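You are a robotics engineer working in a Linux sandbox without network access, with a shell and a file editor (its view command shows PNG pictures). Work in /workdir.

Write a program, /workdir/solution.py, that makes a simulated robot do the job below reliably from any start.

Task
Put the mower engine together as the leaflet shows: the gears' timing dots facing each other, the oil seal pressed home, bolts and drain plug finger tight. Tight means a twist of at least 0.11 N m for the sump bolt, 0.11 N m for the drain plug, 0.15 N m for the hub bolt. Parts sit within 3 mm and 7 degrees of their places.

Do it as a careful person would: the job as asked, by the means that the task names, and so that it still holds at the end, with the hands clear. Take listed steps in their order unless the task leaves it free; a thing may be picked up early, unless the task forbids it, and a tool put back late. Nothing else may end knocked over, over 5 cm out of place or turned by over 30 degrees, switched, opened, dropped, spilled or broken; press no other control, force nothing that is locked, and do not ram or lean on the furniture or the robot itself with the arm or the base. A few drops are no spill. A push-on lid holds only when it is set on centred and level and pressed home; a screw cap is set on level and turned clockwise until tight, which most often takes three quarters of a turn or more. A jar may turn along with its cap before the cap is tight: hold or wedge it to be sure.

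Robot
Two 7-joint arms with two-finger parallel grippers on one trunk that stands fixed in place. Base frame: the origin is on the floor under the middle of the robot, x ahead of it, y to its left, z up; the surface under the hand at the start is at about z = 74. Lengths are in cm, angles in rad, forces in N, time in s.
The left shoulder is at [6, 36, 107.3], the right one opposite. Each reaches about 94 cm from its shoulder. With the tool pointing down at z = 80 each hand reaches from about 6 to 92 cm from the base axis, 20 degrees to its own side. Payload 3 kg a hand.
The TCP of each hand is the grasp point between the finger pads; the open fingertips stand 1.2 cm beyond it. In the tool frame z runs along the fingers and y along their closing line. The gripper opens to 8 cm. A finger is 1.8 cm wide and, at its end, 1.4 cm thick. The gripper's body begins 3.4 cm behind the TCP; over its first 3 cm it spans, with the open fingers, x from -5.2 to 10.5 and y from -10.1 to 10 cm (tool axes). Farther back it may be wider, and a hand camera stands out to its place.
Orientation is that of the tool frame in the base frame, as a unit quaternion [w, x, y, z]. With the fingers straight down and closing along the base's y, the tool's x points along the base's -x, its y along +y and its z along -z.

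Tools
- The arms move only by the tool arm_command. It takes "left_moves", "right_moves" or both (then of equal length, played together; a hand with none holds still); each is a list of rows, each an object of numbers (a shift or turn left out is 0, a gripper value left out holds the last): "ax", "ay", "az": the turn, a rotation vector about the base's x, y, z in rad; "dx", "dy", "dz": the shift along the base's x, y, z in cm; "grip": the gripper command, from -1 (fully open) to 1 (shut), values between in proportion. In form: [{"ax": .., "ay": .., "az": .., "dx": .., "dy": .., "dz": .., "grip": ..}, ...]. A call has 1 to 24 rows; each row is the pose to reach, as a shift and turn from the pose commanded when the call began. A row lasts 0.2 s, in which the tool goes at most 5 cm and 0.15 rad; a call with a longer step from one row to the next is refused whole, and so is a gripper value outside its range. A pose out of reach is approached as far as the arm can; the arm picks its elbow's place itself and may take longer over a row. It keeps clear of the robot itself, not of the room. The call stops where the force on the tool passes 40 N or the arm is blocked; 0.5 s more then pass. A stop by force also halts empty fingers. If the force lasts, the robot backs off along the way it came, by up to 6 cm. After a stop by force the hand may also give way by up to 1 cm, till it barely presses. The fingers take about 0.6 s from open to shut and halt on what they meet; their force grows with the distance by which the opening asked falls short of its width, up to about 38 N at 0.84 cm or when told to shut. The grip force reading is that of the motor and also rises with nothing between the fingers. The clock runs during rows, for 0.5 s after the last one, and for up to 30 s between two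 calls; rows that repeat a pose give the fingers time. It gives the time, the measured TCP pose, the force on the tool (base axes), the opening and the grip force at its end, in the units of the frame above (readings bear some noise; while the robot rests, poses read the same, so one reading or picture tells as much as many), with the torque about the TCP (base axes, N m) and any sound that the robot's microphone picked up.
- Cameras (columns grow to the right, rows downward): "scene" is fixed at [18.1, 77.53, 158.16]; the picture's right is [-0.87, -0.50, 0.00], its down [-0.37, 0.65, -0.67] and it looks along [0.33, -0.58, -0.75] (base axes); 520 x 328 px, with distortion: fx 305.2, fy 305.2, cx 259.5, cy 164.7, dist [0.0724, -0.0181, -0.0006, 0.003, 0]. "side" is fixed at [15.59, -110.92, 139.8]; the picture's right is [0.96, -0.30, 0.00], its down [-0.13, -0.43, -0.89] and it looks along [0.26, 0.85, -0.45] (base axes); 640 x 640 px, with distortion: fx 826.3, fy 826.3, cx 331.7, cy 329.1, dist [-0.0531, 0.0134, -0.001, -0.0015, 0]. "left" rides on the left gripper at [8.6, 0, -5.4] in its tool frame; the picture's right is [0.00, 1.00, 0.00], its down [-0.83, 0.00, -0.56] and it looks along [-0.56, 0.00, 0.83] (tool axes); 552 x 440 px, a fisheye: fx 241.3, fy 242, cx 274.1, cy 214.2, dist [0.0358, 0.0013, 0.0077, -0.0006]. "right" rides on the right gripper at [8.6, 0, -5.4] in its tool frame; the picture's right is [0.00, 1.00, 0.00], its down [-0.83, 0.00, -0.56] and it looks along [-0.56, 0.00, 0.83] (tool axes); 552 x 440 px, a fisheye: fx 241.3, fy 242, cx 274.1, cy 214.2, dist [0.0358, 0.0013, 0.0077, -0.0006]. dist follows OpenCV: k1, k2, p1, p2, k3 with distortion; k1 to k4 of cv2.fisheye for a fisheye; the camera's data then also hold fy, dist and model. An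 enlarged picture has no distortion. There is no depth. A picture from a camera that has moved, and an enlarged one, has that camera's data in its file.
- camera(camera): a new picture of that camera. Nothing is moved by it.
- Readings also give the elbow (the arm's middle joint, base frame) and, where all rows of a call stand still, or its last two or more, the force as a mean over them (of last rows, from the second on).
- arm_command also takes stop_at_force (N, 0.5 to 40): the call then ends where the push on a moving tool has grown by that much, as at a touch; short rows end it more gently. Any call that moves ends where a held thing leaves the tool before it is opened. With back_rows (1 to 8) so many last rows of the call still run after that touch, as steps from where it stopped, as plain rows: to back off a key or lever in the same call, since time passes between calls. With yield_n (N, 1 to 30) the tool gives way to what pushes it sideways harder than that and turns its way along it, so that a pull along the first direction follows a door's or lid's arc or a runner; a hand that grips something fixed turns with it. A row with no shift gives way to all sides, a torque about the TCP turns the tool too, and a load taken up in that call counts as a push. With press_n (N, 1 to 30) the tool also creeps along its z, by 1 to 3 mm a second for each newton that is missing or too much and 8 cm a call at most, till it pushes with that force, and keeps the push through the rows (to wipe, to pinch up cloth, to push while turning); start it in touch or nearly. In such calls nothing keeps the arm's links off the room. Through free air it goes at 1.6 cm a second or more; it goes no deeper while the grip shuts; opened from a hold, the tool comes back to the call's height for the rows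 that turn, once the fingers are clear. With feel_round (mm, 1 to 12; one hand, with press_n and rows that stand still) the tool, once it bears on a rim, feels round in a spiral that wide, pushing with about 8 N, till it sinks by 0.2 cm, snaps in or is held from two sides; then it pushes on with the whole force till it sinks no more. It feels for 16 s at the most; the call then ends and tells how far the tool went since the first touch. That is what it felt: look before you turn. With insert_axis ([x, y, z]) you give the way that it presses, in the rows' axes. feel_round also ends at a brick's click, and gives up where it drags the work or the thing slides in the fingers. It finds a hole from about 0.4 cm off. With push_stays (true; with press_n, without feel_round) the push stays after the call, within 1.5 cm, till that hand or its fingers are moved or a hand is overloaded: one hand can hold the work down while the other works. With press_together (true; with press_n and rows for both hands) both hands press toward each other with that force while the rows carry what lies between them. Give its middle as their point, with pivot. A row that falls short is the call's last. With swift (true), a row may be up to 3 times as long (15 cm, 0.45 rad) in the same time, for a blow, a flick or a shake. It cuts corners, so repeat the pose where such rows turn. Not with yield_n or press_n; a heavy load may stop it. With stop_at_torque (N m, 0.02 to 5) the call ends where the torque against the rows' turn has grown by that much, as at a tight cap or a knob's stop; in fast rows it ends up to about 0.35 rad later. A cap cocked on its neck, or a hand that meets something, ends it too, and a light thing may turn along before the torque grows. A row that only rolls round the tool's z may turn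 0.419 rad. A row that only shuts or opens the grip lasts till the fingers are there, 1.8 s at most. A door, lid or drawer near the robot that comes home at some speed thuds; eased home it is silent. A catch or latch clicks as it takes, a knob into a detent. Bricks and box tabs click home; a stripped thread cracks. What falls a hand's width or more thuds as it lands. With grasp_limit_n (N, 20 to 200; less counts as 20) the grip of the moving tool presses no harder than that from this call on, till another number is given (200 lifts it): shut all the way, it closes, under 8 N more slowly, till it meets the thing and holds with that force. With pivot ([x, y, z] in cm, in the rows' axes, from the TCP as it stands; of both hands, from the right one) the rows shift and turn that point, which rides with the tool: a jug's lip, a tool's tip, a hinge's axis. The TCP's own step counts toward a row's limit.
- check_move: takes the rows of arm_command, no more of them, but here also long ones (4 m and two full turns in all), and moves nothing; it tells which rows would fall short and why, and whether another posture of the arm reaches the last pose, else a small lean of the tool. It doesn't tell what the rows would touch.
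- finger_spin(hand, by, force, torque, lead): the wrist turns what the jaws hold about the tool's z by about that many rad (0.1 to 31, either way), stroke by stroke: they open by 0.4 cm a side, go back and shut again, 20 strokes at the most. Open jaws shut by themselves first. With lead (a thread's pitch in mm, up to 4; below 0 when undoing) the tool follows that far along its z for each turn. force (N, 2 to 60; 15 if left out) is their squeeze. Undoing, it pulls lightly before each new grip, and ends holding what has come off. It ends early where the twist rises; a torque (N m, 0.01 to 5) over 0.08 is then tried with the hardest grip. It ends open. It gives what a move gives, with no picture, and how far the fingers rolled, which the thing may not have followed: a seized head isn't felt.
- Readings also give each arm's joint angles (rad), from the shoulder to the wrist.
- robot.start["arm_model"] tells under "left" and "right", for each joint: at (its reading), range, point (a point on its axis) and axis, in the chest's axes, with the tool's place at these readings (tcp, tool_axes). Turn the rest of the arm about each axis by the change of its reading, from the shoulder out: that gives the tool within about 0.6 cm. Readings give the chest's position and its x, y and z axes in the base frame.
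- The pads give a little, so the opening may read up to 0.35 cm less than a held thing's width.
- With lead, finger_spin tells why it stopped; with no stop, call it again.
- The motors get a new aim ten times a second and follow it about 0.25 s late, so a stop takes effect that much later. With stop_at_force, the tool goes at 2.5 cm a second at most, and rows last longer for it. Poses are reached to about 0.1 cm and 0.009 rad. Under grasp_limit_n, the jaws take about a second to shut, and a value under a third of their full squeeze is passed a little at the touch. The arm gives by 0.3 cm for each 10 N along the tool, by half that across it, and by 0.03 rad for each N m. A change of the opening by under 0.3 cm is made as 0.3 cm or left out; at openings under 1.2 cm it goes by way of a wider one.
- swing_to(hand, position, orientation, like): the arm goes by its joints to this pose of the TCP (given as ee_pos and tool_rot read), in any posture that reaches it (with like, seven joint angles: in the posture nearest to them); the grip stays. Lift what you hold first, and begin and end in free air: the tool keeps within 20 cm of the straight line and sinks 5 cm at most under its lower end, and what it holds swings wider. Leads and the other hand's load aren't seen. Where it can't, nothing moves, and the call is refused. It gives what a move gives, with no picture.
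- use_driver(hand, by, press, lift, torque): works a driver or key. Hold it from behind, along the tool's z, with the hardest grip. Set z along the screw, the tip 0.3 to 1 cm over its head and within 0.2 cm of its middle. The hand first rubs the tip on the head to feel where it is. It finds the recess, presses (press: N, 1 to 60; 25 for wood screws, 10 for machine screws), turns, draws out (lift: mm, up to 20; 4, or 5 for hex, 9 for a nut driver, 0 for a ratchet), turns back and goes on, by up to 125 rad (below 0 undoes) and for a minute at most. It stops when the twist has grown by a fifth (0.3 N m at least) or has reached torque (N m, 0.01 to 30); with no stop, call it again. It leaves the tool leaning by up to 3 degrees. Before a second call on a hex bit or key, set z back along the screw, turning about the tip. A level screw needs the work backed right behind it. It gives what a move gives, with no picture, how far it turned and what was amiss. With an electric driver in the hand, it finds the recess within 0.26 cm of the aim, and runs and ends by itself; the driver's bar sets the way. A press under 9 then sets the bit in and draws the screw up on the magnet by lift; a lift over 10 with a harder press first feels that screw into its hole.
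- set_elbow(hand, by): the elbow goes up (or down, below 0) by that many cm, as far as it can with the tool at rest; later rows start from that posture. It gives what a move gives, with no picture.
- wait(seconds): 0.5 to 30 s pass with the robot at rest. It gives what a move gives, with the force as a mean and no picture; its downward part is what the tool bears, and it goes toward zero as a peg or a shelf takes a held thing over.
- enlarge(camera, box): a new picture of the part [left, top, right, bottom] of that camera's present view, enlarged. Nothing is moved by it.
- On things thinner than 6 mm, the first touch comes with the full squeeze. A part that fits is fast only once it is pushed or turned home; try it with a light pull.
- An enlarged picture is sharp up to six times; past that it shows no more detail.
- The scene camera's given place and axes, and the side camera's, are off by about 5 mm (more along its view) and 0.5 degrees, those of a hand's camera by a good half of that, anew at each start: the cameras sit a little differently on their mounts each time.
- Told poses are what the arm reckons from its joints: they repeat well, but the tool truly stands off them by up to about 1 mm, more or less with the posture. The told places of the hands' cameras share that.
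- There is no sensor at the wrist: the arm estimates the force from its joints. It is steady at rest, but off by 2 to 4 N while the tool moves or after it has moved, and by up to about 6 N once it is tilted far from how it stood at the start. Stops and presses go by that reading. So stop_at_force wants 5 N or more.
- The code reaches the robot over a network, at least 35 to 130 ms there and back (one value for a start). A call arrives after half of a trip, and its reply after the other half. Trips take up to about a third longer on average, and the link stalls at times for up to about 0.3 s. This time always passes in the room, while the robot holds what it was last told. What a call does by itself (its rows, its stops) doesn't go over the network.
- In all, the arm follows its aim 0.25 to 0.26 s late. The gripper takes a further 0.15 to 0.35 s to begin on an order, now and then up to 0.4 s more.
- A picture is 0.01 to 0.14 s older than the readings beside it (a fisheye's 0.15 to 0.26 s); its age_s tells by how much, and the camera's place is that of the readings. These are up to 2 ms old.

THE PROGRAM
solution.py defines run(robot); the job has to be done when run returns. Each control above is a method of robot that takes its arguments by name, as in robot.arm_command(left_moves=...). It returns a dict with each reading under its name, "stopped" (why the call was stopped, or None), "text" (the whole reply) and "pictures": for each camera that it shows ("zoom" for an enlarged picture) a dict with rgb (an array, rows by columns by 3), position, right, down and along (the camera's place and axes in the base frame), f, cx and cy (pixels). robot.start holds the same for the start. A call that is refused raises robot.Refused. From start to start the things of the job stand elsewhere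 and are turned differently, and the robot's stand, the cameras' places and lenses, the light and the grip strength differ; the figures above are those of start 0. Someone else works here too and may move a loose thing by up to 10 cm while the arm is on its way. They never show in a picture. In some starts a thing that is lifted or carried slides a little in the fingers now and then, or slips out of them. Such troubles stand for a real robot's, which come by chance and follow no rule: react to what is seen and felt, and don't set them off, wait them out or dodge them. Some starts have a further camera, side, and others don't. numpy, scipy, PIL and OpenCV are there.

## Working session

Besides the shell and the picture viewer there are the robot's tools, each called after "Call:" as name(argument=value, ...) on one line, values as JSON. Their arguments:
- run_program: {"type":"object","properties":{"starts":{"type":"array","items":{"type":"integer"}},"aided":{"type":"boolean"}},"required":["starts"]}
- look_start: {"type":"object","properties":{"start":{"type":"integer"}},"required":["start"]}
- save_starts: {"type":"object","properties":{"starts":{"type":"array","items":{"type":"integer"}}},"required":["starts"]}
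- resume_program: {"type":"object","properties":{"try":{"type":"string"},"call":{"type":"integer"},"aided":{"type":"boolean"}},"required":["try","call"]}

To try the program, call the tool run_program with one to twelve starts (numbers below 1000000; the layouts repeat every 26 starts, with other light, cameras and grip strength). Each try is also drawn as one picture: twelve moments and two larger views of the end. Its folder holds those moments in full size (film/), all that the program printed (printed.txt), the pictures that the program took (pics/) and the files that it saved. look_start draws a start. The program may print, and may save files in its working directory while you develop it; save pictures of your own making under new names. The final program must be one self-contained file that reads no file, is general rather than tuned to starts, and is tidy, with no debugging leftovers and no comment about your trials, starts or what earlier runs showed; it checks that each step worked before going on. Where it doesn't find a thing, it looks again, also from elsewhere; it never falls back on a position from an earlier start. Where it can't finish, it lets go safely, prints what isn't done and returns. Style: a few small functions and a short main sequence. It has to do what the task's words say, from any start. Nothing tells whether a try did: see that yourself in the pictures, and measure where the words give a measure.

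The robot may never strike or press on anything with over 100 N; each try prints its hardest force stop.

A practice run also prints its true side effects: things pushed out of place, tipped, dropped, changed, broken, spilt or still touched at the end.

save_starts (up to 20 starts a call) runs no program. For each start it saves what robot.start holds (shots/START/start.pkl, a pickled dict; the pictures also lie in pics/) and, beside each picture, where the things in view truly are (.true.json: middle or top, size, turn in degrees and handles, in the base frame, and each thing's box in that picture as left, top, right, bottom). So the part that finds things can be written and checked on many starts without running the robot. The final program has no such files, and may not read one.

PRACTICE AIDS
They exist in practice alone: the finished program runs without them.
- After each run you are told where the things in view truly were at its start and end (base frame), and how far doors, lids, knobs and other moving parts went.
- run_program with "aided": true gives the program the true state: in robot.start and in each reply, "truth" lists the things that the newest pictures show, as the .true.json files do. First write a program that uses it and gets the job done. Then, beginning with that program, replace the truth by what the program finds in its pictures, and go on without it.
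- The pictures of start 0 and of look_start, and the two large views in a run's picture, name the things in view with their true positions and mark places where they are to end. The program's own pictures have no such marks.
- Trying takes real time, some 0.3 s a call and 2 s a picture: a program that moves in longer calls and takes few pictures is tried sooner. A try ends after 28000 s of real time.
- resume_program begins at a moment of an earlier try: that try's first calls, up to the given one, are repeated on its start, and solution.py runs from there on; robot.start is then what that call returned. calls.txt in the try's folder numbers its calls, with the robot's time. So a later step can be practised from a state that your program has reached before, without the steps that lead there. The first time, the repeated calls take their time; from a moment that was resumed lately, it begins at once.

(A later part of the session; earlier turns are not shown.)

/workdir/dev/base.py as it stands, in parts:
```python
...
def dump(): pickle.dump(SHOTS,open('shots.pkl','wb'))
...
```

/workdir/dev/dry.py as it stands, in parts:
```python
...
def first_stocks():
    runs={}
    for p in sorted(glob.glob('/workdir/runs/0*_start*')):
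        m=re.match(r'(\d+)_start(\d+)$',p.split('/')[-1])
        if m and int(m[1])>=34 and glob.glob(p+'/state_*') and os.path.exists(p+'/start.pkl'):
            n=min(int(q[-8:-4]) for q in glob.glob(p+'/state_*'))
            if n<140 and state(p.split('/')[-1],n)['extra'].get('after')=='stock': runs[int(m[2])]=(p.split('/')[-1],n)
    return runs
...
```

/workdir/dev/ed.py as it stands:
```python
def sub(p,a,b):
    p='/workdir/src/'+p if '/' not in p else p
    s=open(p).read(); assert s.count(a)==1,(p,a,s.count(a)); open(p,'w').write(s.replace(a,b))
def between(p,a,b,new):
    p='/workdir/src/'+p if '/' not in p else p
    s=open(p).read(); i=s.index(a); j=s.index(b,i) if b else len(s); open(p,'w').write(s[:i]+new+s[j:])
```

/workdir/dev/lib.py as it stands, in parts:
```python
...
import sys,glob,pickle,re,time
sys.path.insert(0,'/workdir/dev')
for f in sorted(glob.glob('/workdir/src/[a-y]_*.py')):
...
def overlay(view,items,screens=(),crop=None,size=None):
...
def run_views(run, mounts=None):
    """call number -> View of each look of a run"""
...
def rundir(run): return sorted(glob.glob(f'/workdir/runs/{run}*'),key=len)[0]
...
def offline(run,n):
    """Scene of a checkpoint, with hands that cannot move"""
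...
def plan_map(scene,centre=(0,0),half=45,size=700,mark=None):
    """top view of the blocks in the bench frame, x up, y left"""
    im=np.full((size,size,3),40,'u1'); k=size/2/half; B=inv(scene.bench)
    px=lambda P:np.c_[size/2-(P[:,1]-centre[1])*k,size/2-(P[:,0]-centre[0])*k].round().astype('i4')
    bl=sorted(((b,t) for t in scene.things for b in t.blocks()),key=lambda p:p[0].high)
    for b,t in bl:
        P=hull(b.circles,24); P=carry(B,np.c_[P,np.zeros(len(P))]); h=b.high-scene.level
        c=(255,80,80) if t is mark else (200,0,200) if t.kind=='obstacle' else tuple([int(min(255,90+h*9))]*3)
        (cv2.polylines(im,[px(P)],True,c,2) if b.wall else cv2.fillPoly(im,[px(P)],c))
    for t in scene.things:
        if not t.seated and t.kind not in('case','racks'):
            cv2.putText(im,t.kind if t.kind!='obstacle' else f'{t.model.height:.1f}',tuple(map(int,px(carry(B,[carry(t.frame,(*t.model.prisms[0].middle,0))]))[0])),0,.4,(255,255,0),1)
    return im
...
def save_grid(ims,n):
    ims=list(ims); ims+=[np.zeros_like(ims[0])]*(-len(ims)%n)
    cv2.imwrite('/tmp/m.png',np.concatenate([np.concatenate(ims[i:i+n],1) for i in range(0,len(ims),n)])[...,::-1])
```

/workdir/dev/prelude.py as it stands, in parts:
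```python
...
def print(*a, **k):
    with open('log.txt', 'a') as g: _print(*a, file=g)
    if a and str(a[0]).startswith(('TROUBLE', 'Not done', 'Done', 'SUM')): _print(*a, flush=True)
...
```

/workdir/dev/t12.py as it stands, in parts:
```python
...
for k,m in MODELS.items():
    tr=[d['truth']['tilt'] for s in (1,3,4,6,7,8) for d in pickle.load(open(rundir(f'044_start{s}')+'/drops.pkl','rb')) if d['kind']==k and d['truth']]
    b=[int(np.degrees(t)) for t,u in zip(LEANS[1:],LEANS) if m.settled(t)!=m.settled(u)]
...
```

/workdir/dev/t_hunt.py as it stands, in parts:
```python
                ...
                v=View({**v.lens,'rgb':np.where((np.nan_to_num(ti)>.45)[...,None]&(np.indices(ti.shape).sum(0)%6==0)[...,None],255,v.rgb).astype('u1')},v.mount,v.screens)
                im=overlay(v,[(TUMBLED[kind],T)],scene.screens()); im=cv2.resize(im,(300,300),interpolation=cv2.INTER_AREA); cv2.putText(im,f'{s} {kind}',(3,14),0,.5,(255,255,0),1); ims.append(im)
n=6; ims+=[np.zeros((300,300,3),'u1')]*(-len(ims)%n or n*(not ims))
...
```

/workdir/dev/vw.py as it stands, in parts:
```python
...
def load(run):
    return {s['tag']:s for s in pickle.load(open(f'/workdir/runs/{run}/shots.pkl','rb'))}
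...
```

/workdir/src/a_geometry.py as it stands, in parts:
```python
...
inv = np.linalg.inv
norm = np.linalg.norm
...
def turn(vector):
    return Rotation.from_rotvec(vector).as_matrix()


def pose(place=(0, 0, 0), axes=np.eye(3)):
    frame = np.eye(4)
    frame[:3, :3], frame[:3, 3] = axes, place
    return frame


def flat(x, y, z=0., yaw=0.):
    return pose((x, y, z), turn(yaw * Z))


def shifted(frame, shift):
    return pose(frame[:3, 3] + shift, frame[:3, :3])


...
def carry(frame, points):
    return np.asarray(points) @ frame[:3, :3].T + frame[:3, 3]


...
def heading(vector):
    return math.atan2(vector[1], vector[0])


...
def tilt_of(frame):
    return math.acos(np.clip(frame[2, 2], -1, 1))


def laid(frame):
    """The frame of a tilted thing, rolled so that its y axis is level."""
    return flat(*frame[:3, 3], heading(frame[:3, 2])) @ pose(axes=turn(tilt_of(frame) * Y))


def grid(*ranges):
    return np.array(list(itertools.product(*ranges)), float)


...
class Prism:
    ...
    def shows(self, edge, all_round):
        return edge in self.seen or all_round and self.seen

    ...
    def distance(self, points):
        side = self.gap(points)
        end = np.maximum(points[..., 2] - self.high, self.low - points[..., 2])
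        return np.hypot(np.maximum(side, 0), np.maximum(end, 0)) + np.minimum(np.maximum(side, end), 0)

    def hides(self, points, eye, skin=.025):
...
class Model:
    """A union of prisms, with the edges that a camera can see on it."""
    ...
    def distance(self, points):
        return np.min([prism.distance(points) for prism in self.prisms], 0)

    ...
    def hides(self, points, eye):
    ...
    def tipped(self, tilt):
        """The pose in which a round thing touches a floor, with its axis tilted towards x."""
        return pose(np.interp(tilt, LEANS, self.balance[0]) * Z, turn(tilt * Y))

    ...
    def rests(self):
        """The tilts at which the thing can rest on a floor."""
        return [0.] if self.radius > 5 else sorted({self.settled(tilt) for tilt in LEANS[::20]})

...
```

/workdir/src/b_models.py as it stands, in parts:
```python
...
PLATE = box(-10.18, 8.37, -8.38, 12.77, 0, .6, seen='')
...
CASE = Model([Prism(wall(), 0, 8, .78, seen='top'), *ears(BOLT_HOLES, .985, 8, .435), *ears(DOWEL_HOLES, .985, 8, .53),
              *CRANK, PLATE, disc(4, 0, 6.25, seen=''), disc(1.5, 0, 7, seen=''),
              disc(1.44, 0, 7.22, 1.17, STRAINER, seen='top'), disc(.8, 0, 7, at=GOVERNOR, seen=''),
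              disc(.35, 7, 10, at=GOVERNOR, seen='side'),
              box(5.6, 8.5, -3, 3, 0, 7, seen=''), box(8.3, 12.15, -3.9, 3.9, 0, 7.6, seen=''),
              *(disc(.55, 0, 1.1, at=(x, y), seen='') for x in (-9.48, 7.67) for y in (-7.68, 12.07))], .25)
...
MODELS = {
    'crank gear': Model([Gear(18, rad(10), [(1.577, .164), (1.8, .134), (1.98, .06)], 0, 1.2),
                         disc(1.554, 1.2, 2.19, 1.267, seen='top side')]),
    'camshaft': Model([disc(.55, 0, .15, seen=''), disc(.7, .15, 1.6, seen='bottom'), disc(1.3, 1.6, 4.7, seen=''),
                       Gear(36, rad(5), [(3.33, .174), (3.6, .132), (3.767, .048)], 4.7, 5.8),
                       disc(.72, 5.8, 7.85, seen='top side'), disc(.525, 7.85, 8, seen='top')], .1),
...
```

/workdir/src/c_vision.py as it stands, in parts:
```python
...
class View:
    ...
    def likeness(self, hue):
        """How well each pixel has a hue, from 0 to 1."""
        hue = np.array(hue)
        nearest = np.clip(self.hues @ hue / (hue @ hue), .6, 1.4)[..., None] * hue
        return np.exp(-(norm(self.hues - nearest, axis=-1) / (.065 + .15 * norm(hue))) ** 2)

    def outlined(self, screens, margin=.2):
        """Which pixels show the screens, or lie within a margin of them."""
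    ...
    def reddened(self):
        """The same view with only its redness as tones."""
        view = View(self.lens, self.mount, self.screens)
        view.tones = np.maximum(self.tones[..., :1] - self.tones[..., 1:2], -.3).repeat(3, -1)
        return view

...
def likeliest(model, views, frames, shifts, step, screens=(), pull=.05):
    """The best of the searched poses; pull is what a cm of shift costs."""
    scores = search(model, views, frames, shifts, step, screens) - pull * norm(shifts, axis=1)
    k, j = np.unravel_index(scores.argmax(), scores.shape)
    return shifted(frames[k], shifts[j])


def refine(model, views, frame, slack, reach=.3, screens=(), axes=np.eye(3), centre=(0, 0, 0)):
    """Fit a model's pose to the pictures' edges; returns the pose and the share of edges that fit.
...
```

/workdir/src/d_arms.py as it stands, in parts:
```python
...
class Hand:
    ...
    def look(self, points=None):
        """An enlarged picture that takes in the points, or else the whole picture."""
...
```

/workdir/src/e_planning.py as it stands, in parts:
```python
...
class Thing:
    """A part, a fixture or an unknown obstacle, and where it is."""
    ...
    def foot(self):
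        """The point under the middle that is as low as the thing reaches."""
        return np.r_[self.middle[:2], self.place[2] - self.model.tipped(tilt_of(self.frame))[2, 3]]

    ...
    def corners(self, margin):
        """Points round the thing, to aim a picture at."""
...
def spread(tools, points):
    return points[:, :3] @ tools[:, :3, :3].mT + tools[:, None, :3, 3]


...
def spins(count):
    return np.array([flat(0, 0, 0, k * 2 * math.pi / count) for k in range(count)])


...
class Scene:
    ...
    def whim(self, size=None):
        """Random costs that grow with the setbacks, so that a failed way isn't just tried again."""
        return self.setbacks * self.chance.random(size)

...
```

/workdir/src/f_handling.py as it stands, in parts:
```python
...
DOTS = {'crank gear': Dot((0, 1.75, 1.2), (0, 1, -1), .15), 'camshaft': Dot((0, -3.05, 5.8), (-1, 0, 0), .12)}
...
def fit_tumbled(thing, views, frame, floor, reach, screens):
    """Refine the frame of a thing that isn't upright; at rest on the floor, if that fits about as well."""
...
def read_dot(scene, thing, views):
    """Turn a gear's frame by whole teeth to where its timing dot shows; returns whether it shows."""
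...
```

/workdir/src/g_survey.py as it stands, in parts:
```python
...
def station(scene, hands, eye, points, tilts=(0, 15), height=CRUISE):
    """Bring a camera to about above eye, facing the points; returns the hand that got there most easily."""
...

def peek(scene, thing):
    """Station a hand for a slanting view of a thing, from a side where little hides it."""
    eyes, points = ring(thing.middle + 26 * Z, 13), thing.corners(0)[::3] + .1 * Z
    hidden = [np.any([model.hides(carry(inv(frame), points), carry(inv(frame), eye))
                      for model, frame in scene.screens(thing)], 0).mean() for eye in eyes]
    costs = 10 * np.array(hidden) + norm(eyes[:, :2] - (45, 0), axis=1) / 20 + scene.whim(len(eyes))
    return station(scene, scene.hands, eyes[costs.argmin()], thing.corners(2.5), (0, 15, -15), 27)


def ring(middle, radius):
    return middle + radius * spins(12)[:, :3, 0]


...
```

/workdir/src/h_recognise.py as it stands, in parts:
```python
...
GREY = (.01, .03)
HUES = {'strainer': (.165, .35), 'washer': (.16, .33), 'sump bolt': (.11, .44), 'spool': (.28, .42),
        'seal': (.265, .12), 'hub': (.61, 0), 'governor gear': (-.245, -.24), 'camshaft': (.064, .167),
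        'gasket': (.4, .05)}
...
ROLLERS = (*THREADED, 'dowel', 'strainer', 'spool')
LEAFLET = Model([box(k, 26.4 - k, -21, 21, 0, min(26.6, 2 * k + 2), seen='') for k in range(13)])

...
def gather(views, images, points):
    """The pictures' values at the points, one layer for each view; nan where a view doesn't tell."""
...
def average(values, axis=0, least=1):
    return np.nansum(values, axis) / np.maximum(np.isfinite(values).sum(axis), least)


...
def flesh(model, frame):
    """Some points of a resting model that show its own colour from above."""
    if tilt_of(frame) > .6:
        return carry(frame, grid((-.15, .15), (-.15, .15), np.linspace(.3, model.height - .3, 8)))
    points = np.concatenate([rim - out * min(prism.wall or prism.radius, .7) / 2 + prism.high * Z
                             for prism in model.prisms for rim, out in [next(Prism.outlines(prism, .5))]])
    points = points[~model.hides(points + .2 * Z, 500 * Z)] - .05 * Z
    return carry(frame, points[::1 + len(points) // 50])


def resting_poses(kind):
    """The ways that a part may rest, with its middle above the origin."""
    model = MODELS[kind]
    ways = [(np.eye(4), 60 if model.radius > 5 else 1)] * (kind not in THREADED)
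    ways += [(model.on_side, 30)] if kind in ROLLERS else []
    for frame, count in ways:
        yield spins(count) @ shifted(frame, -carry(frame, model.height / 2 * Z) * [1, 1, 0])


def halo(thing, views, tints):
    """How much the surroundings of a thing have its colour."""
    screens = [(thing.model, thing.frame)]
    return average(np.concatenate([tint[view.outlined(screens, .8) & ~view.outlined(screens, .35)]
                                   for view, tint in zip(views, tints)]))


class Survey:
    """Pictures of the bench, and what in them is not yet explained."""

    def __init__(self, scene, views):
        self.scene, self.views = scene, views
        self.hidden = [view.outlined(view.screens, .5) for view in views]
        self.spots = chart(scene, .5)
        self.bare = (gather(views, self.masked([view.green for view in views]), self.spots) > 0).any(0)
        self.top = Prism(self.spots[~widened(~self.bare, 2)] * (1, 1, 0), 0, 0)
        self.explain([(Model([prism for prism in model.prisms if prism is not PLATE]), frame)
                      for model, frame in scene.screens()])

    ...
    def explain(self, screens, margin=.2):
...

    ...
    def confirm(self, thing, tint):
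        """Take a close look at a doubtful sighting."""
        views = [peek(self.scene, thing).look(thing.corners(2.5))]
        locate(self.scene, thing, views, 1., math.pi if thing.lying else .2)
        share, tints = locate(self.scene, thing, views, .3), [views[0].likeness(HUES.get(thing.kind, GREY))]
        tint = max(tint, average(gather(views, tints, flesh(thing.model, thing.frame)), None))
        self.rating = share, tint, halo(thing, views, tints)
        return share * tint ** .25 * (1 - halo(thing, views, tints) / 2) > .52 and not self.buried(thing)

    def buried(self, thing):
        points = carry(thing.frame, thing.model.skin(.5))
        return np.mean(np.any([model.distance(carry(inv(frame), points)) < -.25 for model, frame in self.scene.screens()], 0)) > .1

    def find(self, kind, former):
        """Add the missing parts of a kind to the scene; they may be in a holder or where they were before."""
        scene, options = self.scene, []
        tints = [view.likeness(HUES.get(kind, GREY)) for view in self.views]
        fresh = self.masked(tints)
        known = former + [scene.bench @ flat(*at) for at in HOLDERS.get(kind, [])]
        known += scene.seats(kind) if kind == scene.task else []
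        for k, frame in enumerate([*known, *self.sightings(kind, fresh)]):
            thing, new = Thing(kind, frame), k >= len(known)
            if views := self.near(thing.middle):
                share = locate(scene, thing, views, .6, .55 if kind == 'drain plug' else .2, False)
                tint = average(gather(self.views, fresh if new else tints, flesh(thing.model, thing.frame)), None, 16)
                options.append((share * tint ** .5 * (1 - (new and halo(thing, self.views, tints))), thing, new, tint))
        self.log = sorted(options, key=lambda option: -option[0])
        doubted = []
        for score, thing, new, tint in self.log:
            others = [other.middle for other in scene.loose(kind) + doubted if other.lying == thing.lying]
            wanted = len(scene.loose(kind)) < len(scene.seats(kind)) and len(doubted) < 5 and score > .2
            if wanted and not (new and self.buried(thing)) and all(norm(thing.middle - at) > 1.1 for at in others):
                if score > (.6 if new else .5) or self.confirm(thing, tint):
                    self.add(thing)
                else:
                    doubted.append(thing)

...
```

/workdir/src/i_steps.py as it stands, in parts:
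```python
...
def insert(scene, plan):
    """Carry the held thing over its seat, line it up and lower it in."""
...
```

```bash
cd /workdir && cat > /tmp/e4.py <<'E'
import sys; sys.path.insert(0,'/workdir/dev')
from ed import *
G='g_survey.py'
between(G,'def peek(','def ring(','''def peek(scene, thing, shun=None):
    """Station a hand for a slanting view of a thing, from a side where little hides it and far from shun."""
    eyes, points = ring(thing.middle + 26 * Z, 13), thing.corners(0)[::3] + .1 * Z
    hidden = [np.any([model.hides(carry(inv(frame), points), carry(inv(frame), eye))
                      for model, frame in scene.screens(thing)], 0).mean() for eye in eyes]
    costs = 10 * np.array(hidden) + norm(eyes[:, :2] - (45, 0), axis=1) / 20 + scene.whim(len(eyes)) / 2
    costs += 0 if shun is None else np.maximum(0, 20 - norm((eyes - shun)[:, :2], axis=1)) / 2
    return station(scene, scene.hands, eyes[costs.argmin()], thing.corners(2.5), (0, 15, -15), 27)


''')
H='h_recognise.py'
sub(H,"    if tilt_of(frame) > .6:\n        return carry(frame, grid","    if tilt_of(frame) > .6 and model.radius < 1.2:\n        return carry(frame, grid")
sub(H,"    ways += [(model.on_side, 30)] if kind in ROLLERS else []","    ways += [(model.tipped(model.rests[1]), 30)] if kind in ROLLERS else []")
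sub(H,"class Survey:",'''def tint_of(kind, view, screens):
    """How well the pixels have a part's colour; nan where the hand or a known thing of like colour shows."""
    tint = view.likeness(HUES.get(kind, GREY))
    tint = np.maximum(tint, view.likeness(GREY)) if kind == 'camshaft' else tint
    covered, unknown = view.outlined(view.screens, .3), np.zeros(tint.shape, bool)
    pieces = [(piece, frame) for model, frame in screens for piece in (CASE_PIECES if model is CASE else [model])]
    for model, frame in sorted(pieces, key=lambda piece: -piece[1][2, 3] - piece[0].height):
        shown = view.outlined([(model, frame)], .1) & ~covered
        unknown |= shown & (model is LEAFLET or tint[shown].sum() > .25 * shown.sum())
        covered |= shown
    return np.where(unknown | view.outlined(view.screens, .3), np.nan, tint)


def colour_misfit(view, tint, point, reach, chance):
    """A function that tells how far sets of points are from just covering the tinted pixels near a point."""
    scale, tinted = view.scale(point), cv2.blur(np.nan_to_num(tint).astype('f4'), (3, 3)) > .45
    away = cv2.distanceTransform((~tinted).astype('u1'), cv2.DIST_L2, 3) / scale
    away = np.log1p(np.minimum(away, np.where(np.isnan(tint), .25, 6)) / .1)
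    blob = np.argwhere(tinted)[:, ::-1]
    blob = blob[norm(blob - view.pixels(point), axis=1) < reach * scale]
    blob = chance.choice(blob, 40).astype('f4') if len(blob) else np.zeros((1, 2), 'f4')

    def misfit(points):
        pixels = view.pixels(points).astype('f4')
        left_out = np.sqrt(abs(((pixels ** 2).sum(-1)[..., None] - 2 * pixels @ blob.T).min(1) + (blob ** 2).sum(1)))
        return (np.nan_to_num(gather([view], [away], points)[0], nan=1.25).mean(1)
                + np.log1p(np.maximum(np.minimum(left_out / scale / reach, 1) - .04, 0) / .04).mean(1))

    return misfit


def fill_colour(thing, views, tints, chance, count=240):
    """Clearly different frames in which a thing covers just the tinted pixels, and the measure of misfit."""
    model, big = thing.model, thing.model.radius > 5
    centre, skin = model.height / 2 * Z, model.skin(model.radius / 12)
    skin = chance.choice(skin[model.distance(skin) > -.02], 100)
    reach = norm(skin - centre, axis=1).max() + 1.5
    misfits = [colour_misfit(view, tint, thing.middle, reach, chance) for view, tint in zip(views, tints)]

    def misfit(frames):
        return np.mean([each(spread(frames, skin)) for each in misfits], 0)

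    frames, costs = np.tile(pose(thing.middle), (count, 1, 1)), np.full(count, np.inf)
    frames[:, :3, :3] = turn(chance.normal(0, .25 if big else 9, (count, 3)) * (1, 1, 0)) @ spins(count)[:, :3, :3]
    for step in np.geomspace(.5, .02, 80):
        tried, (shifts, turns) = frames.copy(), chance.normal(0, step, (2, count, 3)) * (chance.random((2, count, 1)) < .6)
        tried[:, :3, 3] += (1.5 + model.radius / 2) * shifts
        tried[:, :3, :3] = turn(turns) @ tried[:, :3, :3]
        new = misfit(tried @ pose(-centre)) + 9 * big * (tried[:, 2, 2] < .5)
        frames[new < costs], costs = tried[new < costs], np.minimum(new, costs)
    chosen = []
    for frame in frames[costs.argsort()[:150]] @ pose(-centre):
        if len(chosen) < 4 and all(abs(frame[:3, 2] @ other[:3, 2]) < .93 or big and frame[:3, 0] @ other[:3, 0] < .95
                                   for other in chosen):
            chosen.append(frame)
    return chosen, misfit


def guesses(scene, thing, frames):
    """The frames, also end for end, and the ways that the thing can rest where the first one is."""
    model, centre = thing.model, thing.model.height / 2 * Z
    if model.radius > 5:
        return frames
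    first, rested = Thing(thing.kind, frames[0]), []
    for tilt, way in itertools.product(model.rests, (0, math.pi)):
        frame = flat(0, 0, scene.floor(first.foot), heading(frames[0][:3, 2]) + way) @ model.tipped(tilt)
        rested += [shifted(frame, (first.middle - carry(frame, centre)) * (1, 1, 0))] * (not way or 0 < tilt < math.pi)
    return [*rested, *frames, *(frame @ pose(2 * centre, turn(math.pi * X)) for frame in frames)]


def identify(scene, thing, views):
    """Fit a thing to close pictures in whatever pose suits them best; returns how convincing that is."""
    model, screens, centre = thing.model, scene.screens(thing), thing.model.height / 2 * Z
    tints, fits = [tint_of(thing.kind, view, screens) for view in views], []
    frames, misfit = fill_colour(thing, views, tints, scene.chance)
    sharp = [view.reddened() for view in views] if thing.kind == 'gasket' else views
    teeth = max(getattr(prism, 'count', 6 * (len(prism.circles) == 6)) for prism in model.prisms)
    for frame in [thing.frame, *guesses(scene, thing, frames)]:
        for span, reach in ((.6, .3), (.1, .15)):
            phases = frame @ spins(4 * teeth)[:4] if teeth else [frame]
            frame = likeliest(model, sharp, phases, grid(*[np.linspace(-span, span, 5)] * 3), max(.1, span / 2), screens)
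            frame, share = refine(model, sharp, frame, (.2, .2, .2, .1, .1, .1), reach, screens, centre=centre)
        floor = scene.floor(Thing(thing.kind, frame).foot)
        frame, share = fit_tumbled(thing, sharp, frame, floor, .12, screens)
        height = Thing(thing.kind, frame).foot[2] - floor
        steady = abs(height) < .1 and abs(np.array(model.rests) - tilt_of(frame)).min() < .01
        fits.append((share - .2 * misfit(frame[None])[0] + .06 * steady - (height < -.5 and model.radius < 5), share, frame))
    _, share, thing.frame = max(fits, key=lambda fit: fit[0])
    if thing.kind in REVERSIBLE and thing.frame[2, 2] < 0:
        thing.frame = thing.frame @ pose(2 * centre, turn(math.pi * X))
    thing.frame = laid(thing.frame) if thing.round or thing.lying else thing.frame
    tints = [view.likeness(HUES.get(thing.kind, GREY)) for view in views]
    tint = average(gather(views, tints, flesh(model, thing.frame)), None)
    scene.rating = share, tint, halo(thing, views, tints), misfit(thing.frame[None])[0], sorted((fit[0] for fit in fits), reverse=True)[:4]
    return share * (.1 + tint) ** .25 * (1 - halo(thing, views, tints) / 3)


def buried(scene, thing):
    """Whether a good part of a thing would lie inside other things."""
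    points = carry(thing.frame, thing.model.skin(.5))
    return np.mean(np.any([model.distance(carry(inv(frame), points)) < -.25 for model, frame in scene.screens(thing)], 0)) > .1


def examine(scene, thing):
    """Look closely from two sides how a thing rests; returns whether it is there at all."""
    points = thing.middle + (max(thing.model.radius, thing.model.height / 2) + 3) * np.r_[np.eye(3), -np.eye(3)]
    views = [peek(scene, thing).look(points)]
    views.append(peek(scene, thing, views[0].eye).look(points))
    there = identify(scene, thing, views) > .5 and not buried(scene, thing)
    if there and thing.kind in DOTS:
        read_dot(scene, thing, views)
    return there


class Survey:''')
sub(H,"LEAFLET = Model(","REVERSIBLE = ('strainer', 'washer', 'dowel', 'seal', 'pulley')\nCASE_PIECES = Model([prism for prism in CASE.prisms if prism is not PLATE]), Model([PLATE])\nLEAFLET = Model(")
sub(H,"""        self.explain([(Model([prism for prism in model.prisms if prism is not PLATE]), frame)
                      for model, frame in scene.screens()])""","""        self.explain([(CASE_PIECES[0] if model is CASE else model, frame) for model, frame in scene.screens()])""")
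between(H,"    def buried(self, thing):","    def find(self","")
sub(H,"not self.buried(thing)\n","not buried(self.scene, thing)\n")
sub(H,"new and self.buried(thing)","new and buried(scene, thing)")
sub(H,"math.pi if thing.lying else .2)\n        share, tints",".2 if thing.upright else math.pi)\n        share, tints")
sub(H,"if other.lying == thing.lying]","if other.upright == thing.upright]")
E
python3 /tmp/e4.py && cat > dev/t_id.py <<'E'
from lib import *
want=sys.argv[1].split(',') if len(sys.argv)>1 and sys.argv[1]!='all' else None
ims=[]; rng=np.random.default_rng(0)
for s in [int(a) for a in sys.argv[2].split(',')]:
    run=f'044_start{s}'; V=run_views(run); states=sorted(int(p[-8:-4]) for p in glob.glob(rundir(run)+'/state_*'))
    for d in pickle.load(open(rundir(run)+'/drops.pkl','rb')):
        if not(d['calls'] and d['truth']) or want and d['kind'] not in want: continue
        kind=d['kind']; scene=offline(run,min(n for n in states if n>=d['calls'][-1])); scene.things.pop()
        scene.things=[t for t in scene.things if t.kind!='obstacle']
        vs=[V[c] for c in d['calls']]; c=np.array(d['truth']['centre'])
        vs=max(itertools.combinations(vs,2),key=lambda p:min(20,norm(p[0].eye-p[1].eye))) if len(vs)>1 else vs
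        t0=time.time(); t=Thing(kind,pose(c+rng.normal(0,.6,3)-MODELS[kind].height/2*Z))
        score=identify(scene,t,vs); m=t.middle
        tl=np.degrees(tilt_of(t.frame)); sym=kind in REVERSIBLE
        err=min(abs(tl-d['truth']['tilt']),abs(180-tl-d['truth']['tilt']) if sym else 99)
        bad=err>6 or norm(m-c)>(.45 if kind not in('gasket','camshaft') else 3.2)
        r=scene.rating
        print('BAD' if bad else 'ok ',s,kind,f'base {norm(vs[0].eye-vs[-1].eye):.0f} score {score:.2f} share {r[0]:.2f} tint {r[1]:.2f} halo {r[2]:.2f} mis {r[3]:.2f} bur {int(buried(scene,t))} tilt {tl:.0f}/{d["truth"]["tilt"]} err {norm(m-c):.2f} {time.time()-t0:.0f}s',flush=True)
        if bad or score<.5:
            for v in vs:
                im=overlay(v,[(t.model,t.frame)],scene.screens()); im=cv2.resize(im,(300,300),interpolation=cv2.INTER_AREA); cv2.putText(im,f'{s} {kind}',(3,14),0,.5,(255,255,0),1); ims.append(im)
pickle.dump(ims,open(f'/tmp/ims_{sys.argv[2][0]}.pkl','wb'))
E
cat > dev/tid <<'E'
#!/bin/bash
cd /workdir; (dev/r dev/t_id.py ${1:-all} 1,3,4 > /tmp/a.txt 2>&1 & dev/r dev/t_id.py ${1:-all} 6,7,8 > /tmp/b.txt 2>&1; wait); cat /tmp/a.txt /tmp/b.txt
echo "from lib import *
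save_grid(pickle.load(open('/tmp/ims_1.pkl','rb'))+pickle.load(open('/tmp/ims_6.pkl','rb')) or [np.zeros((9,9,3),'u1')],6)" > dev/_m.py; dev/r dev/_m.py
E
chmod +x dev/tid; dev/tid
```

```text
Traceback (most recent call last):
  File "/workdir/dev/t_id.py", line 13, in <module>
    score=identify(scene,t,vs); m=t.middle
  File "/workdir/src/h_recognise.py", line 146, in identify
    for frame in [thing.frame, *guesses(scene, thing, frames)]:
                                ~~~~~~~^^^^^^^^^^^^^^^^^^^^^^
  File "/workdir/src/h_recognise.py", line 135, in guesses
    rested += [shifted(frame, (first.middle - carry(frame, centre)) * (1, 1, 0))] * (not way or 0 < tilt < math.pi)
              ~~~~~~~~~~~~~~~~~~~~~~~~~~~~~~~~~~~~~~~~~~~~~~~~~~~~~~~~~~~~~~~~~~~~^~~~~~~~~~~~~~~~~~~~~~~~~~~~~~~~~
TypeError: can't multiply sequence by non-int of type 'numpy.bool'
Traceback (most recent call last):
  File "/workdir/dev/t_id.py", line 13, in <module>
    score=identify(scene,t,vs); m=t.middle
  File "/workdir/src/h_recognise.py", line 146, in identify
    for frame in [thing.frame, *guesses(scene, thing, frames)]:
                                ~~~~~~~^^^^^^^^^^^^^^^^^^^^^^
  File "/workdir/src/h_recognise.py", line 135, in guesses
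    rested += [shifted(frame, (first.middle - carry(frame, centre)) * (1, 1, 0))] * (not way or 0 < tilt < math.pi)
              ~~~~~~~~~~~~~~~~~~~~~~~~~~~~~~~~~~~~~~~~~~~~~~~~~~~~~~~~~~~~~~~~~~~~^~~~~~~~~~~~~~~~~~~~~~~~~~~~~~~~~
TypeError: can't multiply sequence by non-int of type 'numpy.bool'Traceback (most recent call last):
  File "/workdir/dev/_m.py", line 2, in <module>
    save_grid(pickle.load(open('/tmp/ims_1.pkl','rb'))+pickle.load(open('/tmp/ims_6.pkl','rb')) or [np.zeros((9,9,3),'u1')],6)
                          ~~~~^^^^^^^^^^^^^^^^^^^^^^^
FileNotFoundError: [Errno 2] No such file or directory: '/tmp/ims_1.pkl'
```

```bash
cd /workdir && python3 - <<'E'
import sys; sys.path.insert(0,'/workdir/dev')
from ed import *
between('h_recognise.py',"    for tilt, way in itertools.product(model.rests","    return [*rested",'''    for tilt in model.rests:
        for way in (0, math.pi) if 0 < tilt < math.pi else [0]:
            frame = flat(0, 0, scene.floor(first.foot), heading(frames[0][:3, 2]) + way) @ model.tipped(tilt)
            rested.append(shifted(frame, (first.middle - carry(frame, centre)) * (1, 1, 0)))
''')
E
dev/tid
```

```text
ok  1 crank gear base 22 score 0.79 share 0.78 tint 0.98 halo 0.02 mis 0.58 bur 0 tilt 0/0 err 0.12 3s
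ok  1 camshaft base 13 score 0.66 share 0.70 tint 0.78 halo 0.08 mis 0.39 bur 0 tilt 55/55 err 0.18 5s
ok  1 governor gear base 7 score 0.71 share 0.72 tint 0.88 halo 0.02 mis 0.32 bur 0 tilt 89/90 err 0.18 3s
ok  1 washer base 22 score 0.73 share 0.75 tint 0.99 halo 0.13 mis 0.80 bur 0 tilt 0/0 err 0.02 2s
ok  1 spool base 7 score 0.64 share 0.84 tint 0.24 halo 0.01 mis 0.79 bur 0 tilt 180/180 err 0.06 2s
BAD 1 dowel base 13 score 0.54 share 0.80 tint 0.58 halo 0.78 mis 2.83 bur 1 tilt 67/90 err 4.22 2s
ok  1 dowel base 27 score 0.40 share 0.43 tint 0.81 halo 0.12 mis 1.35 bur 0 tilt 90/90 err 0.08 2s
BAD 1 gasket base 0 score 0.43 share 0.49 tint 0.62 halo 0.16 mis 1.54 bur 0 tilt 27/28 err 4.46 2s
ok  1 sump bolt base 25 score 0.78 share 0.79 tint 0.93 halo 0.04 mis 0.23 bur 0 tilt 84/83 err 0.06 3s
ok  1 sump bolt base 18 score 0.71 share 0.75 tint 0.76 halo 0.04 mis 0.20 bur 0 tilt 84/83 err 0.06 2s
ok  1 pulley base 7 score 0.88 share 0.91 tint 0.83 halo 0.02 mis 0.74 bur 0 tilt 0/0 err 0.10 2s
ok  1 hub base 26 score 0.79 share 0.81 tint 0.81 halo 0.00 mis 0.33 bur 0 tilt 180/180 err 0.19 3s
ok  3 crank gear base 13 score 0.75 share 0.75 tint 0.99 halo 0.02 mis 0.70 bur 0 tilt 1/0 err 0.21 3s
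ok  3 camshaft base 12 score 0.70 share 0.71 tint 0.98 halo 0.09 mis 0.41 bur 0 tilt 146/146 err 0.14 4s
ok  3 washer base 23 score 0.57 share 0.65 tint 0.49 halo 0.03 mis 1.19 bur 0 tilt 1/0 err 0.28 2s
ok  3 dowel base 2 score 0.85 share 0.83 tint 0.98 halo 0.01 mis 0.27 bur 0 tilt 90/90 err 0.11 2s
BAD 3 dowel base 23 score 0.37 share 0.55 tint 0.95 halo 0.99 mis 4.47 bur 0 tilt 14/90 err 0.52 2s
ok  3 gasket base 13 score 0.83 share 0.84 tint 0.85 halo 0.02 mis 1.61 bur 0 tilt 24/24 err 2.81 2s
ok  3 sump bolt base 7 score 0.72 share 0.74 tint 0.83 halo 0.04 mis 0.22 bur 0 tilt 83/83 err 0.11 3s
ok  3 seal base 18 score 0.96 share 0.95 tint 0.97 halo 0.00 mis 0.71 bur 0 tilt 0/0 err 0.05 2s
ok  3 pulley base 18 score 0.83 share 0.82 tint 0.96 halo 0.02 mis 0.78 bur 0 tilt 0/0 err 0.08 2s
ok  4 crank gear base 23 score 0.80 share 0.80 tint 0.93 halo 0.02 mis 0.78 bur 0 tilt 0/0 err 0.08 3s
ok  4 governor gear base 13 score 0.85 share 0.84 tint 0.97 halo 0.01 mis 0.22 bur 0 tilt 0/0 err 0.14 3s
BAD 4 washer base 7 score 0.30 share 0.37 tint 0.65 halo 0.40 mis 1.20 bur 0 tilt 90/55 err 1.21 2s
ok  4 dowel base 25 score 0.67 share 0.67 tint 0.90 halo 0.02 mis 0.44 bur 0 tilt 90/90 err 0.03 2s
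ok  4 dowel base 7 score 0.78 share 0.78 tint 0.97 halo 0.02 mis 0.32 bur 0 tilt 90/90 err 0.08 2s
ok  4 gasket base 23 score 0.82 share 0.83 tint 0.86 halo 0.01 mis 1.63 bur 0 tilt 28/29 err 2.98 2s
ok  4 seal base 26 score 0.71 share 0.69 tint 0.99 halo 0.00 mis 0.85 bur 0 tilt 4/0 err 0.10 2s
BAD 4 hub base 18 score 0.26 share 0.28 tint 0.77 halo 0.11 mis 0.61 bur 0 tilt 180/68 err 0.58 3s
ok  6 crank gear base 23 score 0.51 share 0.68 tint 0.25 halo 0.07 mis 1.10 bur 0 tilt 180/180 err 0.20 4s
ok  6 governor gear base 26 score 0.57 share 0.60 tint 0.86 halo 0.09 mis 0.53 bur 0 tilt 26/27 err 0.17 3s
ok  6 washer base 22 score 0.75 share 0.76 tint 0.98 halo 0.10 mis 0.92 bur 0 tilt 9/170 err 0.21 2s
ok  6 spool base 0 score 0.74 share 0.82 tint 0.96 halo 0.33 mis 2.59 bur 0 tilt 0/0 err 0.15 2s
BAD 6 dowel base 18 score 0.59 share 0.60 tint 0.90 halo 0.02 mis 0.67 bur 0 tilt 21/0 err 0.36 2s
ok  6 gasket base 23 score 0.72 share 0.73 tint 0.88 halo 0.02 mis 1.66 bur 0 tilt 26/26 err 2.93 2s
ok  6 sump bolt base 25 score 0.63 share 0.70 tint 0.82 halo 0.25 mis 0.50 bur 0 tilt 83/84 err 0.13 3s
ok  6 seal base 23 score 0.59 share 0.58 tint 0.98 halo 0.04 mis 0.91 bur 0 tilt 0/180 err 0.12 2s
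ok  7 crank gear base 18 score 0.57 share 0.63 tint 0.59 halo 0.02 mis 0.40 bur 0 tilt 90/90 err 0.18 3s
ok  7 camshaft base 25 score 0.64 share 0.68 tint 0.81 halo 0.08 mis 0.38 bur 0 tilt 55/55 err 0.18 4s
ok  7 washer base 7 score 0.72 share 0.71 tint 0.98 halo 0.02 mis 0.80 bur 0 tilt 0/180 err 0.21 2s
BAD 7 dowel base 13 score 0.59 share 0.60 tint 0.87 halo 0.04 mis 0.38 bur 0 tilt 56/90 err 0.23 2s
ok  7 gasket base 7 score 0.90 share 0.90 tint 0.92 halo 0.02 mis 1.51 bur 0 tilt 25/25 err 2.79 2s
ok  7 sump bolt base 18 score 0.71 share 0.72 tint 1.00 halo 0.12 mis 0.83 bur 0 tilt 82/82 err 0.20 3s
ok  7 pulley base 0 score 0.92 share 0.93 tint 0.89 halo 0.03 mis 0.78 bur 0 tilt 0/0 err 0.14 2s
ok  7 hub base 19 score 0.57 share 0.62 tint 0.64 halo 0.04 mis 0.55 bur 0 tilt 118/118 err 0.10 3s
ok  8 crank gear base 19 score 0.63 share 0.65 tint 0.79 halo 0.03 mis 0.37 bur 0 tilt 90/90 err 0.17 3s
ok  8 camshaft base 18 score 0.62 share 0.69 tint 0.68 halo 0.10 mis 0.32 bur 0 tilt 55/55 err 0.17 4s
ok  8 strainer base 23 score 0.64 share 0.67 tint 0.77 halo 0.02 mis 0.34 bur 0 tilt 90/90 err 0.07 2s
```

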